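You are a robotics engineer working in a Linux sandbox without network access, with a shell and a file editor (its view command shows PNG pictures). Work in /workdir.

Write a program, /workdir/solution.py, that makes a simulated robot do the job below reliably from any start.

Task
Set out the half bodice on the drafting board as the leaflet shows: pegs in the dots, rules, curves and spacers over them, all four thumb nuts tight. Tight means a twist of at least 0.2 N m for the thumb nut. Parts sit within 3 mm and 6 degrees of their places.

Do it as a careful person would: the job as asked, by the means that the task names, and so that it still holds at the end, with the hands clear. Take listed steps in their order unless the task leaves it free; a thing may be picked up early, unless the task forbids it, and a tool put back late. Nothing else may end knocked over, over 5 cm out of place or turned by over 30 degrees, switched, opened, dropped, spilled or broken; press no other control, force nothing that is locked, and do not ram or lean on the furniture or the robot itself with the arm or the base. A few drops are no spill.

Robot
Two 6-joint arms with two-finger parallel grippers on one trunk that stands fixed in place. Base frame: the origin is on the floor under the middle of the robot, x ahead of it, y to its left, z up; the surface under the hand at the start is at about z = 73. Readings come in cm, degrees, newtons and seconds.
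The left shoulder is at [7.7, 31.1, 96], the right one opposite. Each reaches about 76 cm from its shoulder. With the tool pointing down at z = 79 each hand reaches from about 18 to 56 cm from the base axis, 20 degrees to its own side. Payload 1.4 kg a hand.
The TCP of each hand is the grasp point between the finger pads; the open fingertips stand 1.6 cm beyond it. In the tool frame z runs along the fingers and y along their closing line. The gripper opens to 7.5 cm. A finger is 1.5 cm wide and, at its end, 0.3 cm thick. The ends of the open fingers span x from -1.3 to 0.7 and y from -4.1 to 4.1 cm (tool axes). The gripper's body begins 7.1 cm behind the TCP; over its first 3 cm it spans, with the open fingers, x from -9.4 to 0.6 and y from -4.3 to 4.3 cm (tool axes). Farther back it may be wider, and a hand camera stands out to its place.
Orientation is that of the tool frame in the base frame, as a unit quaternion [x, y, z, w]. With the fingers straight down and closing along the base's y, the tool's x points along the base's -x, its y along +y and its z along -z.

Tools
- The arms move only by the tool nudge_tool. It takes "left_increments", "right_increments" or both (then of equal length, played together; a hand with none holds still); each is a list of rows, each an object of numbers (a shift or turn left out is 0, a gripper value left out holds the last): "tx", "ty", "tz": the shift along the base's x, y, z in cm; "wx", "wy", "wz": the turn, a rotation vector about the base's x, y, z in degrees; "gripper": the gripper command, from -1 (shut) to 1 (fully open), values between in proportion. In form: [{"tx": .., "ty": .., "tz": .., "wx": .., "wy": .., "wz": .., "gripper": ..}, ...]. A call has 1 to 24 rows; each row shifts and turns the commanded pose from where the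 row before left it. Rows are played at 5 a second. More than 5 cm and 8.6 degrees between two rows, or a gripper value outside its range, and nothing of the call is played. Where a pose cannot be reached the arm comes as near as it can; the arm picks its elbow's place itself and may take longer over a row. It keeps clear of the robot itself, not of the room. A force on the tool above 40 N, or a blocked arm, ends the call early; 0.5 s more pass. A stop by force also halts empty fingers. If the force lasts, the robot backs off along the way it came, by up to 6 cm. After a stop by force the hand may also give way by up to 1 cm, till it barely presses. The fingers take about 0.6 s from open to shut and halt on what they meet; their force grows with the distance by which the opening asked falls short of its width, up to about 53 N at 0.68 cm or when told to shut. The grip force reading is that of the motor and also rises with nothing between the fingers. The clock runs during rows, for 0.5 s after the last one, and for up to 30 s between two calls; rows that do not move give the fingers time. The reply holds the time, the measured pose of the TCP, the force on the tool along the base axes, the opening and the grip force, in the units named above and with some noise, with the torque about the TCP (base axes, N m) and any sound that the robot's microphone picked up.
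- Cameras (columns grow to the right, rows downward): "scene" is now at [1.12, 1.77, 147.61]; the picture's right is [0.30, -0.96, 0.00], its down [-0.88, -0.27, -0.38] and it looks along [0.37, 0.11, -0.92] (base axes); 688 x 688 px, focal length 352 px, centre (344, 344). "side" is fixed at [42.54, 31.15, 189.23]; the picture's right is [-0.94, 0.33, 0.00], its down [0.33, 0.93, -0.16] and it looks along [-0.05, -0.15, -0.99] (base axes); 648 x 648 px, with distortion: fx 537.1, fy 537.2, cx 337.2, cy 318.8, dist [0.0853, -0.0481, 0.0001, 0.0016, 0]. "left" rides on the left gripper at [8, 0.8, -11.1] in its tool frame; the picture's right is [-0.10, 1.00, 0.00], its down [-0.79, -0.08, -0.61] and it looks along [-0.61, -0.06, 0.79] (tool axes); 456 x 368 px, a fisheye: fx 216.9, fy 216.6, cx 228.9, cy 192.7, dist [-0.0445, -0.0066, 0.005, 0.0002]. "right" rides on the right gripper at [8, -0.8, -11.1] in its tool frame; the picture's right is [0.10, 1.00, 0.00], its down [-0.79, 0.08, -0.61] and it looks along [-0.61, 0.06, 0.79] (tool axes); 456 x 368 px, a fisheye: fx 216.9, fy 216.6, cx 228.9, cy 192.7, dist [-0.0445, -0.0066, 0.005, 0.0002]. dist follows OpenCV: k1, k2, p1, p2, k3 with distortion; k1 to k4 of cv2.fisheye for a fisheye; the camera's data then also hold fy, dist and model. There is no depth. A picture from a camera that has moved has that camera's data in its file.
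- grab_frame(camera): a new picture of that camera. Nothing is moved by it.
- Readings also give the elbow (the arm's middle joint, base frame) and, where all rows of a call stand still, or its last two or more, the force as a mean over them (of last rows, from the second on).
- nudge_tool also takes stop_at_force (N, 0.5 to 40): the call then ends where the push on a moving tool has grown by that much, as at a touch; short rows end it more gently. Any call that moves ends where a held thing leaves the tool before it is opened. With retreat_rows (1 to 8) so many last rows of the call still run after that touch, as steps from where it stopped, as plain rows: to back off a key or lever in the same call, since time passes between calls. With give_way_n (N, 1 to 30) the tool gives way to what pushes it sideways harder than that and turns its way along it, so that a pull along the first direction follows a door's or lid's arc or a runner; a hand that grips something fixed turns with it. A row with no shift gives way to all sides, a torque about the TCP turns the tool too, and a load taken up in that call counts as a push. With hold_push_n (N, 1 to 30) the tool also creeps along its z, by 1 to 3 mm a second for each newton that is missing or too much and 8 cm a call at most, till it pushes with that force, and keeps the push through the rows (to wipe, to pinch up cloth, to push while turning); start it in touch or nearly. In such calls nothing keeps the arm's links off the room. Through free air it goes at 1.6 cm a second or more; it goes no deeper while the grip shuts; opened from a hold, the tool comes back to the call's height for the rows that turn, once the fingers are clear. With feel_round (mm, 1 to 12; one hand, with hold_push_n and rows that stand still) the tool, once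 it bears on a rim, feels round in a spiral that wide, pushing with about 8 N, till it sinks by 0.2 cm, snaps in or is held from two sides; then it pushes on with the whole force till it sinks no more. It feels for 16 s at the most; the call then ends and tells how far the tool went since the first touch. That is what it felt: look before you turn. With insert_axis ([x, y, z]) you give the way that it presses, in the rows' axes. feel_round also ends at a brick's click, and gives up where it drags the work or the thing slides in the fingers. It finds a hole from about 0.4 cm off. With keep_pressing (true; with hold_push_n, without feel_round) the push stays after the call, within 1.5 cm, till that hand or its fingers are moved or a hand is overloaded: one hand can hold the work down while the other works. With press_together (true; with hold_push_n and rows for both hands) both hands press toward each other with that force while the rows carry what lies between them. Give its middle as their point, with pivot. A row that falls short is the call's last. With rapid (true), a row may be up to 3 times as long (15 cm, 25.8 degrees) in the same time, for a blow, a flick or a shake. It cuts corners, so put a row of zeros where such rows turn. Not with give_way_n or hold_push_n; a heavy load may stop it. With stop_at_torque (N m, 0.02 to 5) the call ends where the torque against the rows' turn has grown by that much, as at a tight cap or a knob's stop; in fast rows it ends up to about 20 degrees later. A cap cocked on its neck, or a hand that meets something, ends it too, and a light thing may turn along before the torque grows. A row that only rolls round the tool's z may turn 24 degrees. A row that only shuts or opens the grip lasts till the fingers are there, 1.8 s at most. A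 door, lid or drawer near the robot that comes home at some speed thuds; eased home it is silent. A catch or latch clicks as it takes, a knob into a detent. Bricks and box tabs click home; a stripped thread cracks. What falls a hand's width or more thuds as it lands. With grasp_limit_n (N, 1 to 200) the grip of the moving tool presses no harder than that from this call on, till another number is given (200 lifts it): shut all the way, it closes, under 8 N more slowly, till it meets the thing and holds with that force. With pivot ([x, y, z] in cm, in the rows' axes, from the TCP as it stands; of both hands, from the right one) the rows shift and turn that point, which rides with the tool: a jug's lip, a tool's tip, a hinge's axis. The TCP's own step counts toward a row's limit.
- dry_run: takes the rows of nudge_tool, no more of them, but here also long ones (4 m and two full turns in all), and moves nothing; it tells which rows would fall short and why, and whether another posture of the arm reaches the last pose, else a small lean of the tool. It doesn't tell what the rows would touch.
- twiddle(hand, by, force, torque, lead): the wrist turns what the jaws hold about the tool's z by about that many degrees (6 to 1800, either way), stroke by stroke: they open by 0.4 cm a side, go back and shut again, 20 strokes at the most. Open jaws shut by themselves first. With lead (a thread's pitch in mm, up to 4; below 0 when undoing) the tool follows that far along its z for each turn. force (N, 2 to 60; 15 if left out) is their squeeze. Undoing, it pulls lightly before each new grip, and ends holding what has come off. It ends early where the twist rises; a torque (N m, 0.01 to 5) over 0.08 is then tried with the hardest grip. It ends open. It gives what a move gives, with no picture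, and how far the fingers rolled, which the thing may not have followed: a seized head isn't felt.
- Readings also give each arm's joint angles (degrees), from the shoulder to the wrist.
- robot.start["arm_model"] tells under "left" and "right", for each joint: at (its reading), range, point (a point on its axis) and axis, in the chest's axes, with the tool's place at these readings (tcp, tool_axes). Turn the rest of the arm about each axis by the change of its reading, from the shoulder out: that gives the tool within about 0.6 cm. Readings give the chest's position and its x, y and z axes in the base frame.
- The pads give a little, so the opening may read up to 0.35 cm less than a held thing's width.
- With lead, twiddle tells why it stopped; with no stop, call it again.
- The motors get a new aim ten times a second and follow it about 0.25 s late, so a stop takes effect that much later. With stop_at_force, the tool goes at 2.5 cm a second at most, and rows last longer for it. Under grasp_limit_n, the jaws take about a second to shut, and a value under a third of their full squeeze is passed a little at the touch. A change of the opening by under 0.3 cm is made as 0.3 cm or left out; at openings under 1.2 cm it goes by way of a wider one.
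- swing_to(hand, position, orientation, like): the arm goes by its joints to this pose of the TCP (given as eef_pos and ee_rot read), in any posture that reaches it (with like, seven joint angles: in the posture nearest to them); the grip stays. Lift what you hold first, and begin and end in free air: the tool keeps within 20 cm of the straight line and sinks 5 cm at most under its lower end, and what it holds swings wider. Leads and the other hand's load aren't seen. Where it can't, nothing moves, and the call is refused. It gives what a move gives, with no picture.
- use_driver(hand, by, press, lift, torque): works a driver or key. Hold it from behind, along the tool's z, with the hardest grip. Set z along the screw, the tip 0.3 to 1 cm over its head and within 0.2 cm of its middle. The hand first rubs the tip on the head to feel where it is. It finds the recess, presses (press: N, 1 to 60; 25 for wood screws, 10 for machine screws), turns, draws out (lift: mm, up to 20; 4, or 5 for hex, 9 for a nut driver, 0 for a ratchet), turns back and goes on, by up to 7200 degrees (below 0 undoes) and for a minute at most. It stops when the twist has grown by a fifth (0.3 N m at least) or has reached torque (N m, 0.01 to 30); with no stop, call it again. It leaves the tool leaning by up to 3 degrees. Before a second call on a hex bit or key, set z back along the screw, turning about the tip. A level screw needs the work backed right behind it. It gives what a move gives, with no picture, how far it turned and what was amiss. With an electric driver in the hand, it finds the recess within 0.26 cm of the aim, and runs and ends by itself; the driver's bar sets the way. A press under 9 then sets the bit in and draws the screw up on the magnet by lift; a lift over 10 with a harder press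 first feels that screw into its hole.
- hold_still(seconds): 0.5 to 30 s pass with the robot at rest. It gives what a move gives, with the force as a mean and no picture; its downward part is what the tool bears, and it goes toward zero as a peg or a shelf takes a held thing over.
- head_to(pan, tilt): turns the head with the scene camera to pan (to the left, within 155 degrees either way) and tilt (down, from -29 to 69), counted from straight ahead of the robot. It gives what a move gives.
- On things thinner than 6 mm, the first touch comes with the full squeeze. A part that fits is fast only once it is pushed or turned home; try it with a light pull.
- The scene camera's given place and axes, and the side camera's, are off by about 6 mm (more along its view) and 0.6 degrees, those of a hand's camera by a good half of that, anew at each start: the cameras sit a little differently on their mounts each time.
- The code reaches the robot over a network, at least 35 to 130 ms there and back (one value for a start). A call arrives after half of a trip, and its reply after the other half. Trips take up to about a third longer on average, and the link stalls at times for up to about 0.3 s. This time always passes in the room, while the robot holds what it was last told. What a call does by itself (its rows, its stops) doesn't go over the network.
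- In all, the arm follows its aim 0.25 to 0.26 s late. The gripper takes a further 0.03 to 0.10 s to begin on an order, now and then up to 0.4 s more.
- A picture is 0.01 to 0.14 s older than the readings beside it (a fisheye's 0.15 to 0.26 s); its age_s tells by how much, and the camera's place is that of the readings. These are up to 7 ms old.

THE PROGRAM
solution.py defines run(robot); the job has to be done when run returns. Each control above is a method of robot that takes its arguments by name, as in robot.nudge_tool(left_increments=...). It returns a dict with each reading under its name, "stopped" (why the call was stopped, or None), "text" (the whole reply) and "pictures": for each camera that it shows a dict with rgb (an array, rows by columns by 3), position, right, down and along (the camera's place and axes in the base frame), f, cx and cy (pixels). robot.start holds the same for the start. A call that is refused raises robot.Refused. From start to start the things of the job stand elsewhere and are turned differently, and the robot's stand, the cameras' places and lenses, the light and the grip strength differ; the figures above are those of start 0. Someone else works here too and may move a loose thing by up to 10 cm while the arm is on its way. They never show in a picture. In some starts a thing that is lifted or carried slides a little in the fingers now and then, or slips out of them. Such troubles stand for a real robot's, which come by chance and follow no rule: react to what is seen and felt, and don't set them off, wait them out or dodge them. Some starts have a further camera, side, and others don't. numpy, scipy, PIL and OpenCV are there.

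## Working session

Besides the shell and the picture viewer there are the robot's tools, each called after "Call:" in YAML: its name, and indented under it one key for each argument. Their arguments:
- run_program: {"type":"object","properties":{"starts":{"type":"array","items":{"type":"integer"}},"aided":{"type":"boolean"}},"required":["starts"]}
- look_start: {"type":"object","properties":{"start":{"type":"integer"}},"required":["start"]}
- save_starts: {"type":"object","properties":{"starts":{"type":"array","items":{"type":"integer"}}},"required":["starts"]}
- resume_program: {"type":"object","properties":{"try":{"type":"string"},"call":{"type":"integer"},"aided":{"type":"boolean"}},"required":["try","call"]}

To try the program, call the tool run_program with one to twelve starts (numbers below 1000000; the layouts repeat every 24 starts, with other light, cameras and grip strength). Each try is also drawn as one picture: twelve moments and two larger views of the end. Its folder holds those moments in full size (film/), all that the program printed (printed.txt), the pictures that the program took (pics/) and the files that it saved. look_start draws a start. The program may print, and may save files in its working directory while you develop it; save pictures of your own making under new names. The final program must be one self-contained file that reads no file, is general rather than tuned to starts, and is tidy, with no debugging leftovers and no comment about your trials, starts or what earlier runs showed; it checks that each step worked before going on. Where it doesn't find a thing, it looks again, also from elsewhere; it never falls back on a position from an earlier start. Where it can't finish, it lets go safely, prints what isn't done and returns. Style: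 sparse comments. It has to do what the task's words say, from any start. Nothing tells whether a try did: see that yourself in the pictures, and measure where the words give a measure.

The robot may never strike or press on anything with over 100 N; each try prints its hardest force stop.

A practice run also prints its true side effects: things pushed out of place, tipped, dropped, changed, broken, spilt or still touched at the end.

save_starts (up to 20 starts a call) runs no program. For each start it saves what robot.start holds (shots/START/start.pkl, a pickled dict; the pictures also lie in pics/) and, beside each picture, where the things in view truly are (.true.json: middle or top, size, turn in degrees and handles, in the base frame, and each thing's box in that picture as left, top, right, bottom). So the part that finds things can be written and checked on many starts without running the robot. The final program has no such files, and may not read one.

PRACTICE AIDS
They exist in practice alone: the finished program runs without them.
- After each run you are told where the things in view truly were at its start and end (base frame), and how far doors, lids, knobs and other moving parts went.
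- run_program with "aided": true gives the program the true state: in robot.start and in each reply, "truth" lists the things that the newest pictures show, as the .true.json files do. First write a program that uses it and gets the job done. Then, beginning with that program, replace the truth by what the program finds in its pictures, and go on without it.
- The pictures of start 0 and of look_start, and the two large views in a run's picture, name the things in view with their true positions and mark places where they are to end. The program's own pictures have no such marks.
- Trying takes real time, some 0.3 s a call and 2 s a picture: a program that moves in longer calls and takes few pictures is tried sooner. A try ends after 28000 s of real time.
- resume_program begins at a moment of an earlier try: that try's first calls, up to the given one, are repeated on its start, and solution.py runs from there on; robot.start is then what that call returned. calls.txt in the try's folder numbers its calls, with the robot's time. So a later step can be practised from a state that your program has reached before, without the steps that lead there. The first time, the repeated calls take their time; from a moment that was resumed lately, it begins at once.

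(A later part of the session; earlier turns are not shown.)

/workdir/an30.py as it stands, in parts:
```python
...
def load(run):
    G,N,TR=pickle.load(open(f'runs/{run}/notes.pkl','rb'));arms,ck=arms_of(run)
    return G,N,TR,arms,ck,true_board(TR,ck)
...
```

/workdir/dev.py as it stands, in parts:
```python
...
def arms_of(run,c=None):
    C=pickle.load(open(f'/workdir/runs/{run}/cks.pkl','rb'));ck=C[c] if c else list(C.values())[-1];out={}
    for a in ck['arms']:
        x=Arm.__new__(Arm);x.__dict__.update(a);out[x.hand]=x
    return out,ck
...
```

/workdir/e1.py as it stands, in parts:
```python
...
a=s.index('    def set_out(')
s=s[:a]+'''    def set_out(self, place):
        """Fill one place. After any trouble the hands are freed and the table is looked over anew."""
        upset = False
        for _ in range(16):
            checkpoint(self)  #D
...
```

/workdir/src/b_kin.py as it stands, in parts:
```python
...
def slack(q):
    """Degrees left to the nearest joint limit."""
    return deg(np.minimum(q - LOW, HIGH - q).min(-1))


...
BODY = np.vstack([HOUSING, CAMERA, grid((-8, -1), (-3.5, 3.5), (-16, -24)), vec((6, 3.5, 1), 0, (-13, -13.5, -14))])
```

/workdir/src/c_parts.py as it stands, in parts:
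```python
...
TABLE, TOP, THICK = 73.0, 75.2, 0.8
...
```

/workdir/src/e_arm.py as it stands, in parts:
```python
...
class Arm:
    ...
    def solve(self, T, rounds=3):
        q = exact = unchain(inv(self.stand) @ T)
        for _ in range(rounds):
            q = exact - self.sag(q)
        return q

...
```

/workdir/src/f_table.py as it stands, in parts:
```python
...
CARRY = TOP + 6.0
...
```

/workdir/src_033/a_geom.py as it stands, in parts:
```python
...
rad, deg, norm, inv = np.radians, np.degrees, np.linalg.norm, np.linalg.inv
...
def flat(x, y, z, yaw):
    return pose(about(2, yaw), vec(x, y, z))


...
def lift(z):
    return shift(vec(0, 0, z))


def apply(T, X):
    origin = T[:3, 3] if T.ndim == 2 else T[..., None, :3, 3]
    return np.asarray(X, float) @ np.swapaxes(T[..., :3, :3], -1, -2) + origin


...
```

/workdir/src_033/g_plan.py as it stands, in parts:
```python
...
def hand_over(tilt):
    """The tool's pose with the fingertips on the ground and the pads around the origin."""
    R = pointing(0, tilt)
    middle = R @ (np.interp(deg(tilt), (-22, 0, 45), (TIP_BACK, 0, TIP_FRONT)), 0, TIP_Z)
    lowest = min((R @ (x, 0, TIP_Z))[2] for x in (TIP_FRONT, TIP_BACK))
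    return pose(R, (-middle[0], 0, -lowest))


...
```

```bash
cd /workdir && cat src/e_arm.py; cat src/c_parts.py
```

```text
# ---------------------------------------------------------------- moving

# What the readings miss: joint offsets, sag under gravity, the foot's lean and place, the camera's mount.
USUAL_ERRORS = np.r_[np.zeros(6), 0.006, 0.018, 0.14, np.zeros(11)]
DOWN = np.eye(6)[1]
ERROR_SPREAD = np.r_[rad([0.8, 1, 1.2, 3, 1.5, 3]), 0.004, 0.012, 0.07, rad([0.4, 0.7]), 1.5, 1, 0.7, rad([0.35] * 3), 0.3, 0.3, 0.6]


class Arm:
    """One arm: its readings, a calibrated model of where it truly is, and aims that take up its joints' friction."""

    def __init__(self, robot, hand):
        self.robot, self.hand = robot, hand
        start = robot.start
        self.side = 1 if hand == "left" else -1
        self.foot = np.array(start["arm_model"][hand]["point"][0]) * (1, 1, 0) + start["chest position"]
        self.q = np.zeros(6)
        self.read(start)
        self.aim = self.reading
        self.given_mount = inv(self.reading) @ Picture(start["pictures"][hand]).place
        self.set_errors(USUAL_ERRORS)
        self.bias, self.wrist_lag = np.zeros(6), FRICTION.copy()
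        self.parked = self.astray = False
        self.load = self.gripped = self.origin = None

    def read(self, reply):
        h, s = self.hand, -self.side
        self.reply = reply
        self.opening = reply[h + "_gripper_width"]
        self.reading = pose(Rotation.from_quat(reply[h + "_ee_rot"]).as_matrix(), reply[h + "_eef_pos"])
        q = rad((np.array(reply[h + "_joint angles"])[[0, 1, 3, 4, 5, 6]] - (0, 0, 0, 0, 90, 0)) * (s, 1, 1, 1, s, s))
        J = jacobian(q, np.zeros((1, 3)))[0]
        miss = self.reading[:3, 3] - self.foot - chain(q)[2][:3, 3]
        q += J.T @ np.linalg.solve(J @ J.T + 100 * np.eye(3), miss)
        self.q = np.clip(self.q, q - BACKLASH, q + BACKLASH)

    def set_errors(self, x):
        self.errors = x
        self.stand = pose(rot([x[9], x[10], 0]), self.foot + x[11:14])
        self.mount = self.given_mount @ pose(rot(x[14:17]), x[17:20])

    def sag(self, q):
        axes, places, T = chain(q)
        shoulder, elbow, wrist = (places[..., j, :] for j in (1, 2, 3))
        masses = [(shoulder + elbow) / 2, elbow, wrist, T[..., :3, 3] - 11 * T[..., :3, 2] - 4 * T[..., :3, 0]]
        out = self.errors[:6] + 0 * q
        for j, weights in ((1, (1.0, 0.8, 1.1, 0.9)), (2, (0, 0, 1.1, 0.9)), (3, (0, 0, 0, 0.9))):
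            lever = sum(w * (m - places[..., j, :]) for w, m in zip(weights, masses))
            out[..., j] += self.errors[5 + j] * np.sum(np.cross(UP, lever) * axes[..., j, :], -1) / 100
        return out

    def true(self, q):
        return self.stand @ chain(q + self.sag(q))[2]

    def solve(self, T, rounds=3):
        q = exact = unchain(inv(self.stand) @ T)
        for _ in range(rounds):
            q = exact - self.sag(q)
        return q

    @property
    def tool(self):
        return self.true(self.q)

    def calibrate(self, views, board, board_doubt):
        """Fit the errors to views of the board and of the fingertips, some of them in touch with the board.

        Gives the board's pose and how many views agree.
        """
        Q, seen = np.array([v.q for v in views]), np.array([v.board for v in views])
        tips = [(fingertip(v.opening, side), uv) for v in views for side, uv in v.tips if uv is not None]
        usual = np.r_[USUAL_ERRORS, board[:2, 3], yaw_of(board)]
        spread = np.r_[ERROR_SPREAD, board_doubt, board_doubt, board_doubt / 80]

        def misses(x):
            self.set_errors(x[:-3])
            D = inv(self.true(Q) @ self.mount) @ flat(x[-3], x[-2], TOP, x[-1]) @ inv(seen)
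            at_tips = [(views[0].project(apply(inv(self.mount), X)) - uv) / 0.5 for X, uv in tips]
            touches = [lowest_corner(inv(self.mount @ v.board), v.opening) / 0.04 for v in views if v.touching]
            return np.concatenate([D[:, :3, 3].ravel() / 0.05, deg(rotvec(D[:, :3, :3])).ravel() / 0.1, *at_tips, touches])

        def costs(z):
            m = misses(usual + z * spread)
            drift = (self.true(Q) - chain(Q)[2])[:, :3, 3].mean(0) - self.foot
            return np.r_[np.sign(m) * 2 * np.sqrt(np.log1p(m * m / 4)), z, drift / 0.5]

        x = usual + spread * least_squares(costs, (np.r_[self.errors, usual[-3:]] - usual) / spread).x
        agree = norm(misses(x)[:3 * len(views)].reshape(-1, 3), axis=1) < 4
        return flat(x[-3], x[-2], TOP, x[-1]), agree.sum()

    def send(self, aims, opening=None, regrip=None, **options):
        """Play joint aims; with regrip the jaws open that wide for them and shut again. False if the robot stopped on the way."""
        if self.astray:
            self.find_aim()
        rows, stride = [], 3 if options.get("rapid") else 1
        for A in shift(self.foot) @ chain(np.asarray(aims))[2]:
            step = np.r_[A[:3, 3] - self.aim[:3, 3], deg(rotvec(A[:3, :3] @ self.aim[:3, :3].T))]
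            n = int(max(norm(step[:3]) / 4.9, norm(step[3:]) / 8.5) / stride) + 1
            step = np.round(step / n, 2)
            rows += [dict(zip(("tx", "ty", "tz", "wx", "wy", "wz"), map(float, step))) for _ in range(n)]
            self.aim = pose(rot(n * rad(step[3:])) @ self.aim[:3, :3], self.aim[:3, 3] + n * step[:3])
        if opening is not None:
            rows[0]["gripper"] = float(np.clip(opening / 3.75 - 1, -1, 1))
        if regrip is not None:
            rows = [{"gripper": regrip / 3.75 - 1}, *rows, {"gripper": -1.0}]
        for k in range(0, len(rows), 24):
            reply = self.robot.nudge_tool(**{self.hand + "_increments": rows[k:k + 24]}, **options)
            cut_short = bool(reply["stopped"]) or "out of reach" in reply["text"]
            if cut_short:
                note("SHORT", k, len(rows), [l for l in reply["text"].split("\n") if not l.startswith(("left_", "right_", "chest", "head", "time"))], deg(self.q).round())  #D
                break
        self.read(reply)
        if cut_short:
            self.aim, self.astray = self.reading, "torque" not in (reply["stopped"] or "")
        return not cut_short

    def find_aim(self):
        """After a call was cut short the commanded pose is only roughly known: set it anew."""
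        goal = shift(self.foot) @ chain(self.q + self.bias)[2]
        try:
            self.robot.swing_to(hand=self.hand, position=goal[:3, 3].tolist(),
                                orientation=Rotation.from_matrix(goal[:3, :3]).as_quat().tolist())
            self.aim, self.astray = goal, False
        except self.robot.Refused:
            note("NO SWING")  #D
            pass

    def follow(self, path, rest=2, free=True, **options):
        """Play joint targets, each aim leading its joint by the friction in the direction it travels."""
        at, run, aims = self.q, np.zeros(6), []
        for q in path:
            step = np.where(np.abs(q - at) > rad(0.06), q - at, 0)
            at, run = at + step, np.where(step * run < 0, 0, run) + step
            aims.append(q + self.bias + np.sign(run) * FRICTION)
            self.q = np.clip(self.q, q - rad(0.7), q + rad(0.7))
        done = self.send(aims + aims[-1:] * rest, **options)
        if done and rest and free:
            self.bias += 0.5 * (np.abs(run) > rad(1.2)) * np.clip(path[-1] - self.q, -rad(0.8), rad(0.8))
            self.bias = self.bias.clip(-rad(2), rad(2))
        return done

    def line(self, T, speed=2.0, **options):
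        A = self.tool
        span = max(norm(T[:3, 3] - A[:3, 3]), deg(norm(rotvec(T[:3, :3] @ A[:3, :3].T))) / 3) / speed
        return self.follow(self.solve(between(A, T, eased(int(1.5 * span) + 2))), **options)

    def hold(self, rows=2, **options):
        """Stand still with the aims in the middle of the friction."""
        return self.send([self.q + self.bias] * rows, **options)

    def raised(self, T, gap, points):
        """The pose from which the shoulder alone lowers points of the tool's frame by gap, so that the tool comes to T."""
        q = self.solve(T)
        return self.true(q + DOWN * gap / jacobian(q, points)[:, 2, 1].mean())

    def arc_misses(self, q, points, targets):
        """By how much points of the tool's frame would pass their targets if the shoulder alone lowered them."""
        for _ in range(2):
            way = jacobian(q, points)[:, :, 1]
            off = apply(self.true(q), points) - targets
            turn = -off[:, 2:] / way[:, 2:]
            q = q + DOWN * turn.mean()
        return (off + way * turn)[:, :2]

    def wrist_step(self, points, targets):
        """The wrist's turns that mend those misses, how far each moves the points, and how far all together do."""
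        miss = self.arc_misses(self.q, points, targets).ravel()
        J = np.stack([self.arc_misses(self.q + 1e-3 * e, points, targets).ravel() - miss for e in np.eye(6)[3:]], 1) * 1e3
        step = -np.linalg.solve(J.T @ J + np.diag([1, 1, 1 if len(points) > 1 else 1e4]), J.T @ miss)
        return step, norm((J * step).reshape(-1, 2, 3), axis=1).max(0), norm((J @ step).reshape(-1, 2), axis=1).max()

    def trim(self, points, targets, within):
        """Mend the misses by the wrist. A joint sticks under a small step, so it backs off and lands anew till it is right."""
        for _ in range(12):
            step, effects, miss = self.wrist_step(points, targets)
            if miss < within or np.abs(step).max() > rad(2):
                break
            moving = np.r_[0, 0, 0, effects >= min(0.65 * within, effects.max())]
            goal = self.q + moving * np.r_[0, 0, 0, step]
            back, home = goal + self.bias - moving * (FRICTION + rad(2.2)), goal + self.bias + moving * self.wrist_lag
            self.q = self.q - moving * rad(3)
            self.send([back, back, home, home, home])
            self.wrist_lag += 0.3 * moving * np.clip(goal - self.q, -rad(0.5), rad(0.5))

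    def dip(self, point, z, force=4.0):
        """Lower a point of the tool's frame to height z by the shoulder alone, pressing lightly. Gives its height."""
        lever = -jacobian(self.q, [point])[0, 2, 1]
        spare = force * lever / STIFFNESS[1]
        height = apply(self.tool, point)[2]
        for _ in range(6):
            turn = max(min((height - z) / lever, spare + 0.4 / lever), spare)
            self.follow(self.q + np.outer((0.4, 0.7, 1), DOWN * turn), rest=1, free=False)
            before, height = height, apply(self.tool, point)[2]
            if height < z + 0.15 or height > before - 0.07:
                break
        return height

    def touch(self, z):
        """Set the fingertips down lightly on a surface at about height z. Gives how far over z they stop."""
        corners = finger_points(self.opening, FINGER[:1])
        corner = corners[apply(self.tool, corners)[:, 2].argmin()]
        return self.dip(corner, z - 0.8, force=2.5) - z

    def rock(self, point, sideways, down=3.0):
        """Press a point of the tool's frame down, and push it to and fro with the wrist in four directions."""
        J = jacobian(self.q, [point])[0]
        ways = apply(flat(0, 0, 0, yaw_of(self.tool)), [(1, 0, 0), (0, 1, 0), (0.7, 0.7, 0), (-0.7, 0.7, 0)])
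        forces = sideways * np.array([0.6, 1, 0.3, -0.3, -1, -0.6])[:, None] * ways[:, None]
        aims = []
        for force in forces.reshape(-1, 3):
            leads = np.outer(np.linspace(1, 0, 9), force * (1, 1, 0)) @ J - down * J[2]
            options = self.q + self.bias + leads / STIFFNESS + np.sign(leads) * FRICTION * (0, 1, 0, 1, 1, 1)
            room = off_plate(apply(shift(self.foot) @ chain(options)[2], BODY))
            aims.append(options[np.argmax(room >= min(0.7, room[-1]))])
        self.send(aims)

    def look(self):
        picture = Picture(self.robot.grab_frame(camera=self.hand)["pictures"][self.hand])
        tool = self.tool
        picture.q, picture.opening, picture.place = self.q, self.opening, tool @ self.mount
        for side in (-1, 1):
            for k in (0, 4, 6):
                picture.hide_hull(apply(tool, finger_points(self.opening, FINGER[k:k + (5 if k == 0 else 3)], [side])), 2)
        picture.hide_hull(apply(tool, np.vstack([HOUSING * (1, 1.3, 1), grid((-8, 0), (-4, 4), (-20,))])))
        return picture


# ---------------------------------------------------------------- the kit
# The pattern is drafted in inches: u from the nape to the waist, v from the centre line outward.

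TABLE, TOP, THICK = 73.0, 75.2, 0.8
BOARD = box(23.5, 15.0)
RACK = box(10.0, 1.6)
RACK_TOP = 74.8
PEG_LENGTH, PEG_IN_RACK, PEG_DEPTH = 4.6, 73.5, 1.5
GOLD, WOOD = 72, 42
# How far each hue may stray downward and upward.
HUE_GAPS = {4: (45, 20), 31: (18, 14), WOOD: (25, 20), 52: (14, 16), GOLD: (24, 30), 76: (17, 35), 170: (50, 32),
            214: (32, 26), 251: (26, 32), 300: (32, 42)}


def spot(u, v):
    return vec((np.asarray(u) - 8) * 2.54, (4.75 - np.asarray(v)) * 2.54, 0)


DOTS = dict(neck=spot(3, 0), chest=spot(9, 0), shoulder=spot(1, 7.5), mid=spot(5, 7.5), arm=spot(9, 7.5))
STUDS = dict(nape=spot(0, 3.5), under=spot(9, 9.5), side=spot(16, 8.5), waist=spot(16, 0))
STUD_HEIGHT = dict(nape=3.6, under=3.6, side=2.8, waist=2.8)
PINS = {**DOTS, **STUDS}
QUARTER = np.linspace(0, np.pi / 2, 40)
NECKLINE = spot(3 * np.cos(QUARTER), 3.5 * np.sin(QUARTER))
ARMHOLE = spot(5 + 4 * np.sin(QUARTER), 9.5 - 2 * np.cos(QUARTER))


def drawn_lines():
    strokes = [((0, 0), (16, 0)), ((0, 0), (0, 7.5)), ((0, 7.5), (5, 7.5)), ((7, 7.5), (9, 7.5)), ((9, 0), (9, 9)),
               ((9, 9.5), (16, 8.5)), ((16, 0), (16, 8.5)), ((0.25, 4.5), (1, 7.5))]
    X, D = joined([resample([spot(*a), spot(*b)], 0.5) for a, b in strokes])
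    clear = norm(X[:, None] - list(PINS.values()), axis=2).min(1) > 1.1
    return X[clear], D[clear]


LINES = drawn_lines()
DOT_RIMS = joined([ring(dot, 0.75, 14) for dot in DOTS.values()])
BOARD_RIM = resample(BOARD, 0.8)


class Slab:
    """A flat part: a band of even width along a spine, with holes. Its origin is the middle of its underside."""

    def __init__(self, hue, spine, holes, width, corner, height=THICK, collar=0.0):
        self.hue, self.width, self.height, self.collar = hue, width, height, collar
        self.round = len(spine) == 1
        self.spine, ways = (np.array(spine), vec([1], 0, 0)) if self.round else resample(spine, 0.5)
        self.home = self.spine.mean(0)
        self.spine, self.holes = self.spine - self.home, np.array(holes) - self.home
        self.headings = np.arctan2(ways[:, 1], ways[:, 0])
        r, c = width / 2, width / 2 - corner
        arc = corner * vec(np.sin(QUARTER), -np.cos(QUARTER), 0) + (c, -c, 0)
        cap = np.vstack([arc, arc[::-1] * (1, -1, 1)])
        side = r * np.cross(ways, UP)
        loop = np.vstack([self.spine + side, apply(flat(*self.holes[-1], self.headings[-1]), cap),
                          (self.spine - side)[::-1], apply(flat(*self.holes[0], self.headings[0] + np.pi), cap)])
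        self.outline, self.ways = resample(np.vstack([loop, loop[:1]]), 0.2 if self.round else 0.35)
        straight = not self.round and np.ptp(self.headings) < 0.01
        self.reversible = straight and len(holes) > 1 and norm(self.holes + self.holes[::-1]) < 0.1
        self.lopsided = straight and not self.reversible
        self.core = np.vstack([self.spine, self.holes]) + UP * height / 2

    def silhouette(self, eye):
        """The outline as seen from eye: where a wall shows, its lower edge."""
        wall = np.sum((eye - self.outline) * np.cross(self.ways, UP), 1) > 0
        return self.outline + np.outer(np.where(wall, self.collar, self.height), UP), self.ways

    def wall_top(self, eye):
        wall = np.sum(unit((eye - self.outline) * (1, 1, 0)) * np.cross(self.ways, UP), 1) > 0.4
        return self.outline[wall] + UP * self.height, self.ways[wall]

    def hole_rims(self):
        X, D = joined([ring(hole + UP * self.height, 0.46, 12) for hole in self.holes])
        return X, -D


class Peg:
    hue, width, height, round, lopsided = GOLD, 0.8, PEG_LENGTH, True, False
    core = vec(0, 0, np.linspace(0.2, 4.4, 9))
    outline = ring(0, 0.4, 8)[0]
    holes = np.zeros((1, 3))

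    @staticmethod
    def silhouette(eye):
        """The sides and the top as seen from eye."""
        near = unit(eye * (1, 1, 0))
        right = np.cross(UP, near)
        z = np.outer(np.linspace(0.7, 3.9, 14), UP)
        a = np.linspace(-0.9, 0.9, 5)[:, None]
        out, way = np.cos(a) * near + np.sin(a) * right, np.cos(a) * right - np.sin(a) * near
        return joined([(z + 0.4 * right, 0 * z + UP), (z - 0.4 * right, 0 * z - UP), (PEG_LENGTH * UP - 0.24 * out, -way)])

    @staticmethod
    def tip(eye):
        """The outline of the chamfered tip."""
        right, a = unit(np.cross(UP, eye)), np.linspace(-0.6, 0.6, 9)[:, None]
        ways = np.cos(a) * np.cross(right, unit(eye)) + np.sin(a) * right
        end, shoulder = 0.21 * unit(ways * (1, 1, 0)), 0.4 * unit(ways * (1, 1, 0)) + 0.35 * UP
        return np.where(np.sum((end - shoulder) * ways, 1)[:, None] > 0, end, shoulder), np.cross(unit(eye), ways)


def rule(hue, *pins):
    return Slab(hue, [PINS[pins[0]], PINS[pins[-1]]], [PINS[p] for p in pins], 2.6, 0.5), pins


def curve(hue, line, *pins):
    return Slab(hue, line, [PINS[p] for p in pins], 2.4, 1.2), pins


PARTS = dict(green=rule(170, "under", "side"), red=rule(31, "shoulder", "mid", "arm"),
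             blue=rule(251, "neck", "chest", "waist"), orange=rule(52, "waist", "side"),
             yellow=rule(76, "chest", "arm", "under"), purple=curve(300, NECKLINE, "neck", "nape"),
             pink=curve(4, ARMHOLE, "mid", "under"), teal=rule(214, "nape", "shoulder"))
PEG = Peg()
SPACER = Slab(None, [0 * UP], [0 * UP], 2.2, 1.1)
NUT = Slab(GOLD, [0 * UP], [0 * UP], 2.76, 1.38, 1.4, 0.5)


class Place:
    """Where something is to end, and the mouths where it meets its pins or its hole, in the board's frame."""

    def __init__(self, name, shape, pins, level):
        self.name, self.shape = name, shape
        self.pose = shift((PINS[pins[0]] if shape.round else shape.home) + level * UP)
        tops = [0 if shape is PEG else STUD_HEIGHT.get(pin, PEG_LENGTH - PEG_DEPTH) for pin in pins]
        self.studs = np.array([pin in STUDS for pin in pins])
        self.mouths = np.array([PINS[pin] for pin in pins]) + np.outer(tops, UP)


def layer(level, *names):
    return [Place(f"the {name} part", *PARTS[name], level * THICK) for name in names]


def on_pins(what, shape, **levels):
    return [Place(f"the {what} at the {pin} point", shape, [pin], level * THICK) for pin, level in levels.items()]


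STEPS = (on_pins("peg", PEG, **dict.fromkeys(DOTS, -PEG_DEPTH / THICK)) + layer(0, "green", "red", "blue")
         + on_pins("spacer", SPACER, nape=0, shoulder=1, mid=1) + layer(1, "orange", "yellow", "purple")
         + layer(2, "pink", "teal") + on_pins("thumb nut", NUT, waist=2, side=2, nape=3, under=3))
```

```bash
cd /workdir && cat an27.py | head -60; ls shots; cat > an46.py <<'E'
from dev import *
import re
# farthest loose things at the first stock of every run
for run in sorted(glob.glob('runs/03[0-9]_*')):
    try: C=pickle.load(open(run+'/cks.pkl','rb'))
    except Exception: continue
    cks=[c for c in C.values() if any(t['pose'] is not None for t in c['things'])]
    if not cks: continue
    ck=cks[0];feet=[a['foot'] for a in ck['arms']];st=int(run.split('start')[1])
    r=lambda t:min(norm(t['pose'][:2,3]-f[:2]) for f in feet)
    print(run,st%24,'nuts',sorted(round(float(r(t)),1) for t in ck['things'] if t['name']=='nut' and t['pose'] is not None),'sp',sorted(round(float(r(t)),1) for t in ck['things'] if t['name']=='spacer' and t['pose'] is not None))
E
python3 an46.py | sort -k2,2n | cut -c6-
```

```text
# offline planner on the true layouts
from dev import *
import dev
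class R: pass
def true_pose(t,shape,z):
    T=flat(t['centre'][0],t['centre'][1],z,rad(t['yaw']))
    if shape is None or shape.round: return T
    if 'rule' in t['name']: T=T@flat(0,0,0,-shape.headings[0])
    return T@shift(-(shape.outline.min(0)+shape.outline.max(0))/2*('curve' in t['name']))
def world(st):
    r=R();r.start=startof(st);j=Job(r);T=truth(st)
    j.board=true_pose([t for t in T if 'board' in t['name']][0],None,TOP)
    j.leaflet=j.board@flat(0,32,TABLE-TOP,np.pi/2)
    pegs=[t for t in T if 'peg' in t['name']];c=np.mean([t['centre'] for t in pegs],0)
    j.rack=flat(c[0],c[1],TABLE,rad(pegs[0]['yaw']))
    j.leaflet=find_leaflet(Picture(r.start['pictures']['scene']),j.board)
    used=[]
    for th in j.things:
        c=[t for t in T if th.name in t['name'] and t not in used]
        if not c: continue
        t=c[0];used.append(t);th.pose=true_pose(t,th.shape,PEG_IN_RACK if th.shape is PEG else TABLE)
    return j
if __name__=='__main__':
  for st in map(int,sys.argv[1:]):
    j=world(st);out=[];t0=time.process_time()
    for place in STEPS:
        s=''
        for k in range(4):
            leg,th=j.choose(place)
            if leg is None: s+='NONE' if any(t.pose is not None for t in j.loose(place.shape)) else '?';j.loose(place.shape)[0].place=place;break
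            s+='%s%.0f'%(leg.arm.hand[0],leg.cost);tilt=deg(lean_of(leg.grip@pose(about(1,np.pi))))
            if tilt>15:s+='t%.0f'%tilt
            if lean_of(leg.end)>.01:s+='L%.0f'%deg(lean_of(leg.end))
            th.pose=leg.end
            if leg.kind=='seat': th.place=place;th.pose=j.board@place.pose;break
            s+='>' if leg.kind=='relay' else '~%.0f~'%apart(leg.start,leg.end)
        out.append(place.name.split()[1][:3]+':'+s)
    print(st,'%.0fs'%(time.process_time()-t0),' '.join(out),flush=True)
  import resource;print('peak MB',resource.getrusage(0).ru_maxrss/1024)
0
1
10
11
12
13
14
15
16
17
18
19
2
20
21
22
23
3
4
5
6
7
8
9
030_start0 0 nuts [41.7, 50.9, 54.7, 66.1] sp [19.8, 20.4, 30.9]
034_start48 0 nuts [41.3, 50.8, 54.4, 65.7] sp [46.4, 54.0, 57.9]
031_start1 1 nuts [38.6, 55.2, 57.0, 57.2] sp [53.4, 56.7, 57.6]
034_start49 1 nuts [38.5, 55.0, 56.7, 57.1] sp [53.0, 56.5, 57.5]
031_start2 2 nuts [57.0, 59.5, 59.5, 68.8] sp [53.6, 54.1, 59.8]
034_start50 2 nuts [57.1, 59.6, 59.7, 69.1] sp [53.5, 53.9, 59.7]
031_start3 3 nuts [51.2, 52.1, 52.3, 66.8] sp [49.9, 52.0, 54.1]
034_start51 3 nuts [51.7, 52.7, 52.8, 67.4] sp [50.2, 52.5, 54.6]
031_start4 4 nuts [49.8, 59.3, 61.4, 66.0] sp [55.0, 58.7, 60.3]
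034_start52 4 nuts [49.6, 59.1, 61.2, 65.7] sp [55.2, 58.6, 60.2]
031_start5 5 nuts [51.7, 55.1, 61.0, 63.0] sp [52.1, 55.0, 58.5]
034_start53 5 nuts [52.1, 55.6, 61.5, 63.4] sp [52.5, 55.4, 59.0]
031_start6 6 nuts [55.7, 60.9, 62.4, 65.6] sp [53.1, 57.2, 61.4]
033_start30 6 nuts [55.6, 60.8, 62.2, 65.5] sp [52.8, 56.9, 61.1]
031_start7 7 nuts [33.8, 53.8, 60.8] sp [48.2, 50.8, 54.9]
034_start55 7 nuts [18.7, 34.0, 53.7, 60.9] sp [34.9, 39.3, 48.1]
031_start8 8 nuts [28.6, 51.9, 64.3, 68.7] sp [50.5, 51.1, 53.4]
034_start56 8 nuts [28.4, 51.8, 64.2, 68.6] sp [50.7, 51.3, 53.5]
031_start9 9 nuts [42.3, 46.3, 54.1, 61.8] sp [53.1, 54.9, 55.4]
034_start57 9 nuts [42.3, 46.3, 54.0, 61.8] sp [53.0, 54.9, 55.4]
031_start10 10 nuts [36.8, 48.6, 54.6, 56.8] sp [51.8, 55.4, 57.9]
033_start34 10 nuts [36.9, 48.7, 54.7, 56.9] sp [51.9, 55.5, 58.0]
031_start11 11 nuts [46.0, 48.3, 56.6, 57.3] sp [53.9, 58.5, 63.9]
034_start59 11 nuts [45.1, 47.6, 55.9, 56.4] sp [54.1, 58.6, 63.9]
031_start12 12 nuts [42.7, 46.4, 56.5, 57.9] sp [53.2, 54.5, 57.9]
034_start60 12 nuts [42.3, 46.1, 56.0, 57.6] sp [53.2, 54.5, 57.4]
033_start37 13 nuts [51.4, 56.0, 57.3, 62.4] sp [52.6, 56.6, 57.8]
033_start38 14 nuts [39.3, 46.0, 51.6, 58.6] sp [52.0, 52.3, 57.5]
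033_start39 15 nuts [48.5, 53.0, 55.3, 58.1] sp [50.4, 50.9, 54.9]
033_start40 16 nuts [51.6, 51.8, 57.1, 58.5] sp [51.3, 56.8, 57.0]
033_start41 17 nuts [48.7, 54.6, 55.8, 59.4] sp [41.2, 54.4, 55.0]
033_start42 18 nuts [50.1, 51.3, 52.1, 57.0] sp [51.5, 52.2, 54.6]
034_start67 19 nuts [43.0, 52.2, 52.3, 55.7] sp [48.3, 50.2, 58.8]
033_start44 20 nuts [47.7, 52.7, 55.9, 58.5] sp [51.9, 52.9, 58.2]
033_start45 21 nuts [53.3, 54.5, 59.8, 62.3] sp [46.8, 51.3, 52.2]
033_start46 22 nuts [28.6, 35.0, 53.1, 62.1] sp [56.4, 57.3, 57.9]
033_start47 23 nuts [43.2, 50.7, 50.9, 65.1] sp [50.8, 51.0, 54.5]
```

```bash
cd /workdir && grep -E "stock" runs/034_start56/notes.txt | head -1 | cut -c1-1500; grep -A22 "PLAN the thumb nut at the under" runs/034_start56/notes.txt | head -24 | cut -c1-200;  grep -A14 "PLAN the thumb nut at the under" runs/034_start52/notes.txt | head -15 | cut -c1-200; python3 - <<'E'
from dev import *
for run in ('034_start56','034_start50','034_start51','034_start48'):
    A,ck=arms_of(run);a=A['right'];print(run,a.foot,a.errors[11:14],deg(a.errors[:6]))
    for tilt in (42,48,51,54):
        rs=np.arange(60,75,.1);T=flat(*(a.foot[:2]+np.outer(rs,(0.94,0.342))).T,TABLE,rad(20))@hand_over(rad(tilt))
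        q=a.solve(T);hi=a.solve(lift(np.maximum(CARRY+1.6-T[:,2,3],2))@T)
        print(tilt,rs[slack(q)>0].max(),rs[slack(hi)>0].max(),'cam',apply(T[0],BODY)[:,2].min()-TABLE)
E
```

```text
c128 t291 w308 stock [('green', array([ 26.09, -11.47,  73.  ])), ('red', array([36.11, 67.18, 73.  ])), ('blue', array([35.4 , 45.66, 73.  ])), ('orange', array([33.08, 61.42, 73.  ])), ('yellow', array([46.57, 52.67, 73.  ])), ('purple', array([ 26.82, -31.29,  73.  ])), ('pink', array([ 47.59, -34.66,  73.  ])), ('teal', array([ 43.43, -18.69,  73.  ])), ('peg', array([56.16, 22.97, 73.5 ])), ('peg', array([55.33, 26.89, 73.5 ])), ('peg', array([54.5, 30.8, 73.5])), ('peg', array([53.67, 34.71, 73.5 ])), ('peg', array([52.84, 38.63, 73.5 ])), ('nut', array([ 31.93, -18.3 ,  73.  ])), ('nut', array([ 68.61, -15.91,  73.  ])), ('nut', array([ 71.76, -10.53,  73.  ])), ('nut', array([ 55.89, -15.99,  73.  ])), ('spacer', array([55.68, 17.12, 73.  ])), ('spacer', array([53.51,  5.36, 73.  ])), ('spacer', array([53.6 , 12.65, 73.  ]))]
c1134 t2127 w5348 PLAN the thumb nut at the under point right relay 20.49 tilt 48.00 [16. 79. 40. 11. -4.  0.] [ 65.  51.  93. -14.  -4.   0.]
c1139 t2142 w5358 sight #1139 nut 0.95 52 moved [2.75 0.73] -0.00
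c1141 t2145 w5361 sight #1141 nut 0.85 47 moved [-1.97 -1.11] -0.00
c1144 t2147 w5364 sight #1144 nut 0.80 44 moved [-1.18 -0.64] -0.00
c1147 t2151 w5368 sight #1147 nut 0.87 48 moved [0.23 0.56] -0.00
c1148 t2153 w5369 land [-1.1  -0.3  -0.52]
c1152 t2158 w5375 grip nut over -0.35 off [ 1.99 -0.14 -2.14] width 2.57
c1157 t2171 w5391 held #1157 nut 0.63 22 [0] moved [-0.21  0.03 -0.01] [ 0.02 -0.42  0.  ]
c1159 t2175 w5397 down 0.05 [ 2.17 -0.45] [-0.08 -0.64  0.15] [0.2, 0.0, 4.4]
c1160 t2176 w5404 down 0.02 [2.15 0.  ] [-0.14 -0.62  0.16] [0.2, -3.2, 4.2]
c1162 t2179 w5415 CHECKPOINT
c1162 t2179 w5415 PLAN the thumb nut at the under point left seat 6.80 tilt 10.00 [-18.  34. 116.  40.  -2.  -0.] [-31.  13. 142.  31.   7. -61.]
c1169 t2201 w5426 sight #1169 nut 0.91 50 moved [-0.1   1.78] -68.65
c1171 t2203 w5427 sight #1171 nut 0.77 40 moved [0.66 0.17] -0.00
c1174 t2206 w5429 sight #1174 nut 0.85 47 moved [-0.25  0.12] 0.00
c1175 t2208 w5430 land [-0.1  -0.62  0.32]
c1179 t2214 w5458 grip nut over -0.00 off [-0.81 -2.12  0.61] width 2.68
c1183 t2220 w5467 held #1183 nut 0.84 32 [0] moved [ 0.54  0.24 -0.13] [-0.   -0.53 -0.  ]
c1183 t2220 w5467 board #1183  0.53 8 moved [-0.03 -1.    0.22]
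c1183 t2220 w5467 aim step [-4.07 -0.24 -0.  ] miss 23.17 over 2.45
c1185 t2222 w5469 held #1185 nut 0.50 19 [0] moved [ 0.61  0.28 -0.07] [-0.02 -0.48 -0.  ]
c1185 t2222 w5469 board #1185  0.40 6 moved None
c1185 t2222 w5469 aim step [-0.09  0.03 -0.  ] miss 0.44 over 0.41
c1187 t2225 w5480 dip -0.10 -0.10 [-0.03  0.12] [-1.6, 2.2, 10.0]
c1408 t2414 w5188 PLAN the thumb nut at the under point right relay 14.83 tilt 48.00 [ 7. 79. 41. 16. -3. -0.] [52. 55. 86. -4. -1.  1.]
c1414 t2429 w5198 sight #1414 nut 0.89 49 moved [ 4.65 -1.31] 0.00
c1416 t2431 w5201 sight #1416 nut 0.65 36 moved [-2.14 -0.28] -0.00
c1419 t2434 w5203 sight #1419 nut 0.85 47 moved [5.11 0.9 ] -0.00
c1422 t2437 w5206 sight #1422 nut 0.93 51 moved [-2.   -1.07] -0.00
c1425 t2440 w5210 sight #1425 nut 0.91 50 moved [1.72 1.04] -0.00
c1426 t2442 w5212 land [ 1.05 -2.6   2.22]
c1428 t2445 w5214 land [ 0.04 -2.71  1.15]
c1430 t2447 w5215 land [-0.59 -2.44 -0.4 ]
c1433 t2452 w5220 grip nut over -0.21 off [-1.25 -2.63 -0.74] width 2.68
c1438 t2461 w5234 held #1438 nut 0.68 26 [0] moved [ 0.91  0.18 -0.22] [-0.1   0.25 -0.  ]
c1440 t2465 w5243 down -0.03 [ 2.07 -1.82] [-1.38 -0.47  1.02] [-6.5, -7.2, 4.9]
c1442 t2468 w5254 CHECKPOINT
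c1442 t2468 w5254 PLAN the thumb nut at the under point left seat 1.79 tilt 0.00 [-20.  47.  89.  46.   2.  -2.] [-41.  26. 119.  36.   2. -37.]
c1448 t2488 w5265 sight #1448 nut 0.67 37 moved [0.47 3.32] -53.49
034_start56 [  6.01 -30.    96.02] [ 0.7   0.42 -0.25] [-0.04 -0.42 -0.51  1.39  0.7  -2.63]
42 67.0000000000001 66.40000000000009 cam 3.044001769924975
48 69.20000000000013 68.90000000000012 cam 1.540066533210961
51 70.30000000000015 70.00000000000014 cam 0.7807322356401443
54 71.30000000000015 71.20000000000016 cam -0.06974072697586564
034_start50 [  6.   -30.    96.01] [-1.37 -0.9   0.15] [ 0.5   0.22 -0.63 -2.9   0.8   0.06]
42 64.70000000000007 64.10000000000005 cam 3.044001769924975
48 66.90000000000009 66.6000000000001 cam 1.540066533210961
51 67.90000000000012 67.7000000000001 cam 0.7807322356401443
54 68.90000000000012 68.80000000000013 cam -0.06974072697586564
034_start51 [  6.01 -30.02  96.  ] [-1.12  0.08  0.3 ] [-0.27  0.11 -0.59 -3.44 -0.66 -4.72]
42 65.20000000000007 64.70000000000007 cam 3.044001769924975
48 67.4000000000001 67.10000000000011 cam 1.540066533210961
51 68.40000000000012 68.30000000000013 cam 0.7807322356401443
54 69.40000000000013 69.40000000000013 cam -0.06974072697586564
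034_start48 [  6.01 -30.    96.  ] [-0.76  0.19  0.  ] [-0.01  0.23 -0.49 -1.16  2.15  2.33]
42 65.60000000000008 65.00000000000007 cam 3.044001769924975
48 67.80000000000011 67.50000000000011 cam 1.540066533210961
51 68.80000000000013 68.60000000000012 cam 0.7807322356401443
54 69.80000000000014 69.70000000000013 cam -0.06974072697586564
```

```bash
cd /workdir && grep -nE "stock|TROUBLE|PLAN the sp|sight.*spacer" runs/034_start50/notes.txt | sed 's/\[(.green.*(.peg., array([^)]*)), //' | sed "s/('\(orange\|yellow\|purple\|pink\|teal\|nut\)', array([^)]*)), //g" | cut -c1-220 | head -70
```

```text
9:c125 t299 w290 stock ('spacer', array([58.12, 16.33, 73.  ])), ('spacer', array([58.67,  1.92, 73.  ])), ('spacer', array([55.56,  9.78, 73.  ]))]
220:c472 t845 w994 PLAN the spacer at the nape point left seat 2.16 tilt 20.00 [-23.  58.  70.  25.  -1.  -0.] [ 14.  24. 129.   2.  -2.  -1.]
221:c475 t850 w999 sight #475 spacer 0.73 43 moved [ 0.02 -3.32] 0.00
222:c477 t853 w1001 sight #477 spacer 0.19 11 moved [-1.61  1.42] -0.00
223:c477 t853 w1001 TROUBLE the spacer is not where it was
226:c482 t865 w1013 stock [('spacer', array([58.12, 16.33, 73.  ])), ('spacer', array([58.68,  1.93, 73.  ])), ('spacer', array([ 47.48, -44.4 ,  73.  ]))]
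227:c482 t865 w1014 PLAN the spacer at the nape point left seat 3.39 tilt 0.00 [ -10.   66.   55.   53.   -1. -108.] [ 14.  38. 104.  32.  -1.  -1.]
228:c486 t878 w1022 sight #486 spacer 0.81 47 moved [ 6.96 -1.37] -0.00
229:c488 t880 w1025 sight #488 spacer 0.67 39 moved [-0.87  0.17] 0.00
260:c543 t963 w1147 PLAN the spacer at the shoulder point right relay 6.16 tilt 10.00 [-18.  54.  81.  39.  -1.   2.] [51. 41. 98. 34. -1.  3.]
261:c549 t977 w1157 sight #549 spacer 0.14 8 moved [ 1.73 -0.11] 0.00
262:c549 t977 w1157 TROUBLE the spacer is not where it was
265:c553 t985 w1166 stock [('spacer', array([58.64,  1.91, 73.  ])), ('spacer', array([ 65.54, -44.23,  73.  ]))]
266:c553 t985 w1166 PLAN the spacer at the shoulder point left seat 6.67 tilt 28.00 [-27.  68.  53.  27.  10.  23.] [  6.   5. 153.   2. -25. -56.]
267:c557 t999 w1178 sight #557 spacer 0.88 52 moved [ 4.37 -3.07] -0.00
268:c559 t1002 w1180 sight #559 spacer 0.69 41 moved [-2.24  2.4 ] -0.00
269:c562 t1005 w1184 sight #562 spacer 0.81 48 moved [-0.66 -0.15] 0.00
296:c614 t1082 w1295 PLAN the spacer at the mid point right seat 7.85 tilt 42.00 [-13.  67.  63.  11.  -3.  -2.] [65. 61. 67. 13. -3. -1.]
297:c620 t1097 w1306 sight #620 spacer 0.08 5 moved [1.08 0.01] 0.00
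298:c620 t1097 w1306 TROUBLE the spacer is not where it was
301:c624 t1105 w1315 stock [('spacer', array([ 44.43, -44.4 ,  73.  ]))]
302:c624 t1105 w1315 PLAN the spacer at the mid point right seat 7.24 tilt 35.00 [-19.  36. 125. -12.  -0.   1.] [65. 67. 50. 30. -2. -1.]
303:c627 t1113 w1322 sight #627 spacer 0.17 10 moved [-0.56  1.25] -0.00
304:c627 t1113 w1322 TROUBLE the spacer is not where it was
307:c630 t1120 w1329 stock [('spacer', array([ 23.84, -44.56,  73.  ]))]
308:c630 t1120 w1329 PLAN the spacer at the mid point right relay 6.23 tilt 0.00 [-41.  27. 135.  22.  -1.  29.] [50. 50. 83. 50. -2.  3.]
309:c633 t1128 w1335 sight #633 spacer 0.14 8 moved [0.26 0.64] 0.00
310:c633 t1128 w1335 TROUBLE the spacer is not where it was
313:c636 t1134 w1342 stock [('spacer', array([ 77.68, -44.14,  73.  ]))]
314:c636 t1134 w1343 TROUBLE nothing for the spacer at the mid point is in sight and in reach
317:c637 t1134 w1347 stock [('spacer', array([ 77.54, -44.11,  73.  ]))]
318:c637 t1134 w1348 TROUBLE nothing for the spacer at the mid point is in sight and in reach
321:c638 t1134 w1352 stock [('spacer', array([ 77.6 , -44.14,  73.  ]))]
322:c638 t1134 w1352 TROUBLE nothing for the spacer at the mid point is in sight and in reach
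325:c639 t1134 w1357 stock [('spacer', array([ 77.68, -44.12,  73.  ]))]
326:c639 t1134 w1358 TROUBLE nothing for the spacer at the mid point is in sight and in reach
329:c640 t1134 w1363 stock [('spacer', array([ 77.64, -44.15,  73.  ]))]
330:c640 t1134 w1364 TROUBLE nothing for the spacer at the mid point is in sight and in reach
333:c641 t1134 w1369 stock [('spacer', array([ 77.62, -44.09,  73.  ]))]
334:c641 t1134 w1369 TROUBLE nothing for the spacer at the mid point is in sight and in reach
337:c642 t1134 w1375 stock [('spacer', array([ 77.64, -44.16,  73.  ]))]
338:c642 t1134 w1375 TROUBLE nothing for the spacer at the mid point is in sight and in reach
348:    if not NT[1:] and (time.time()-W0>WALL or NT[0]>=TROUBLES): NT.append(1);raise Enough()
```

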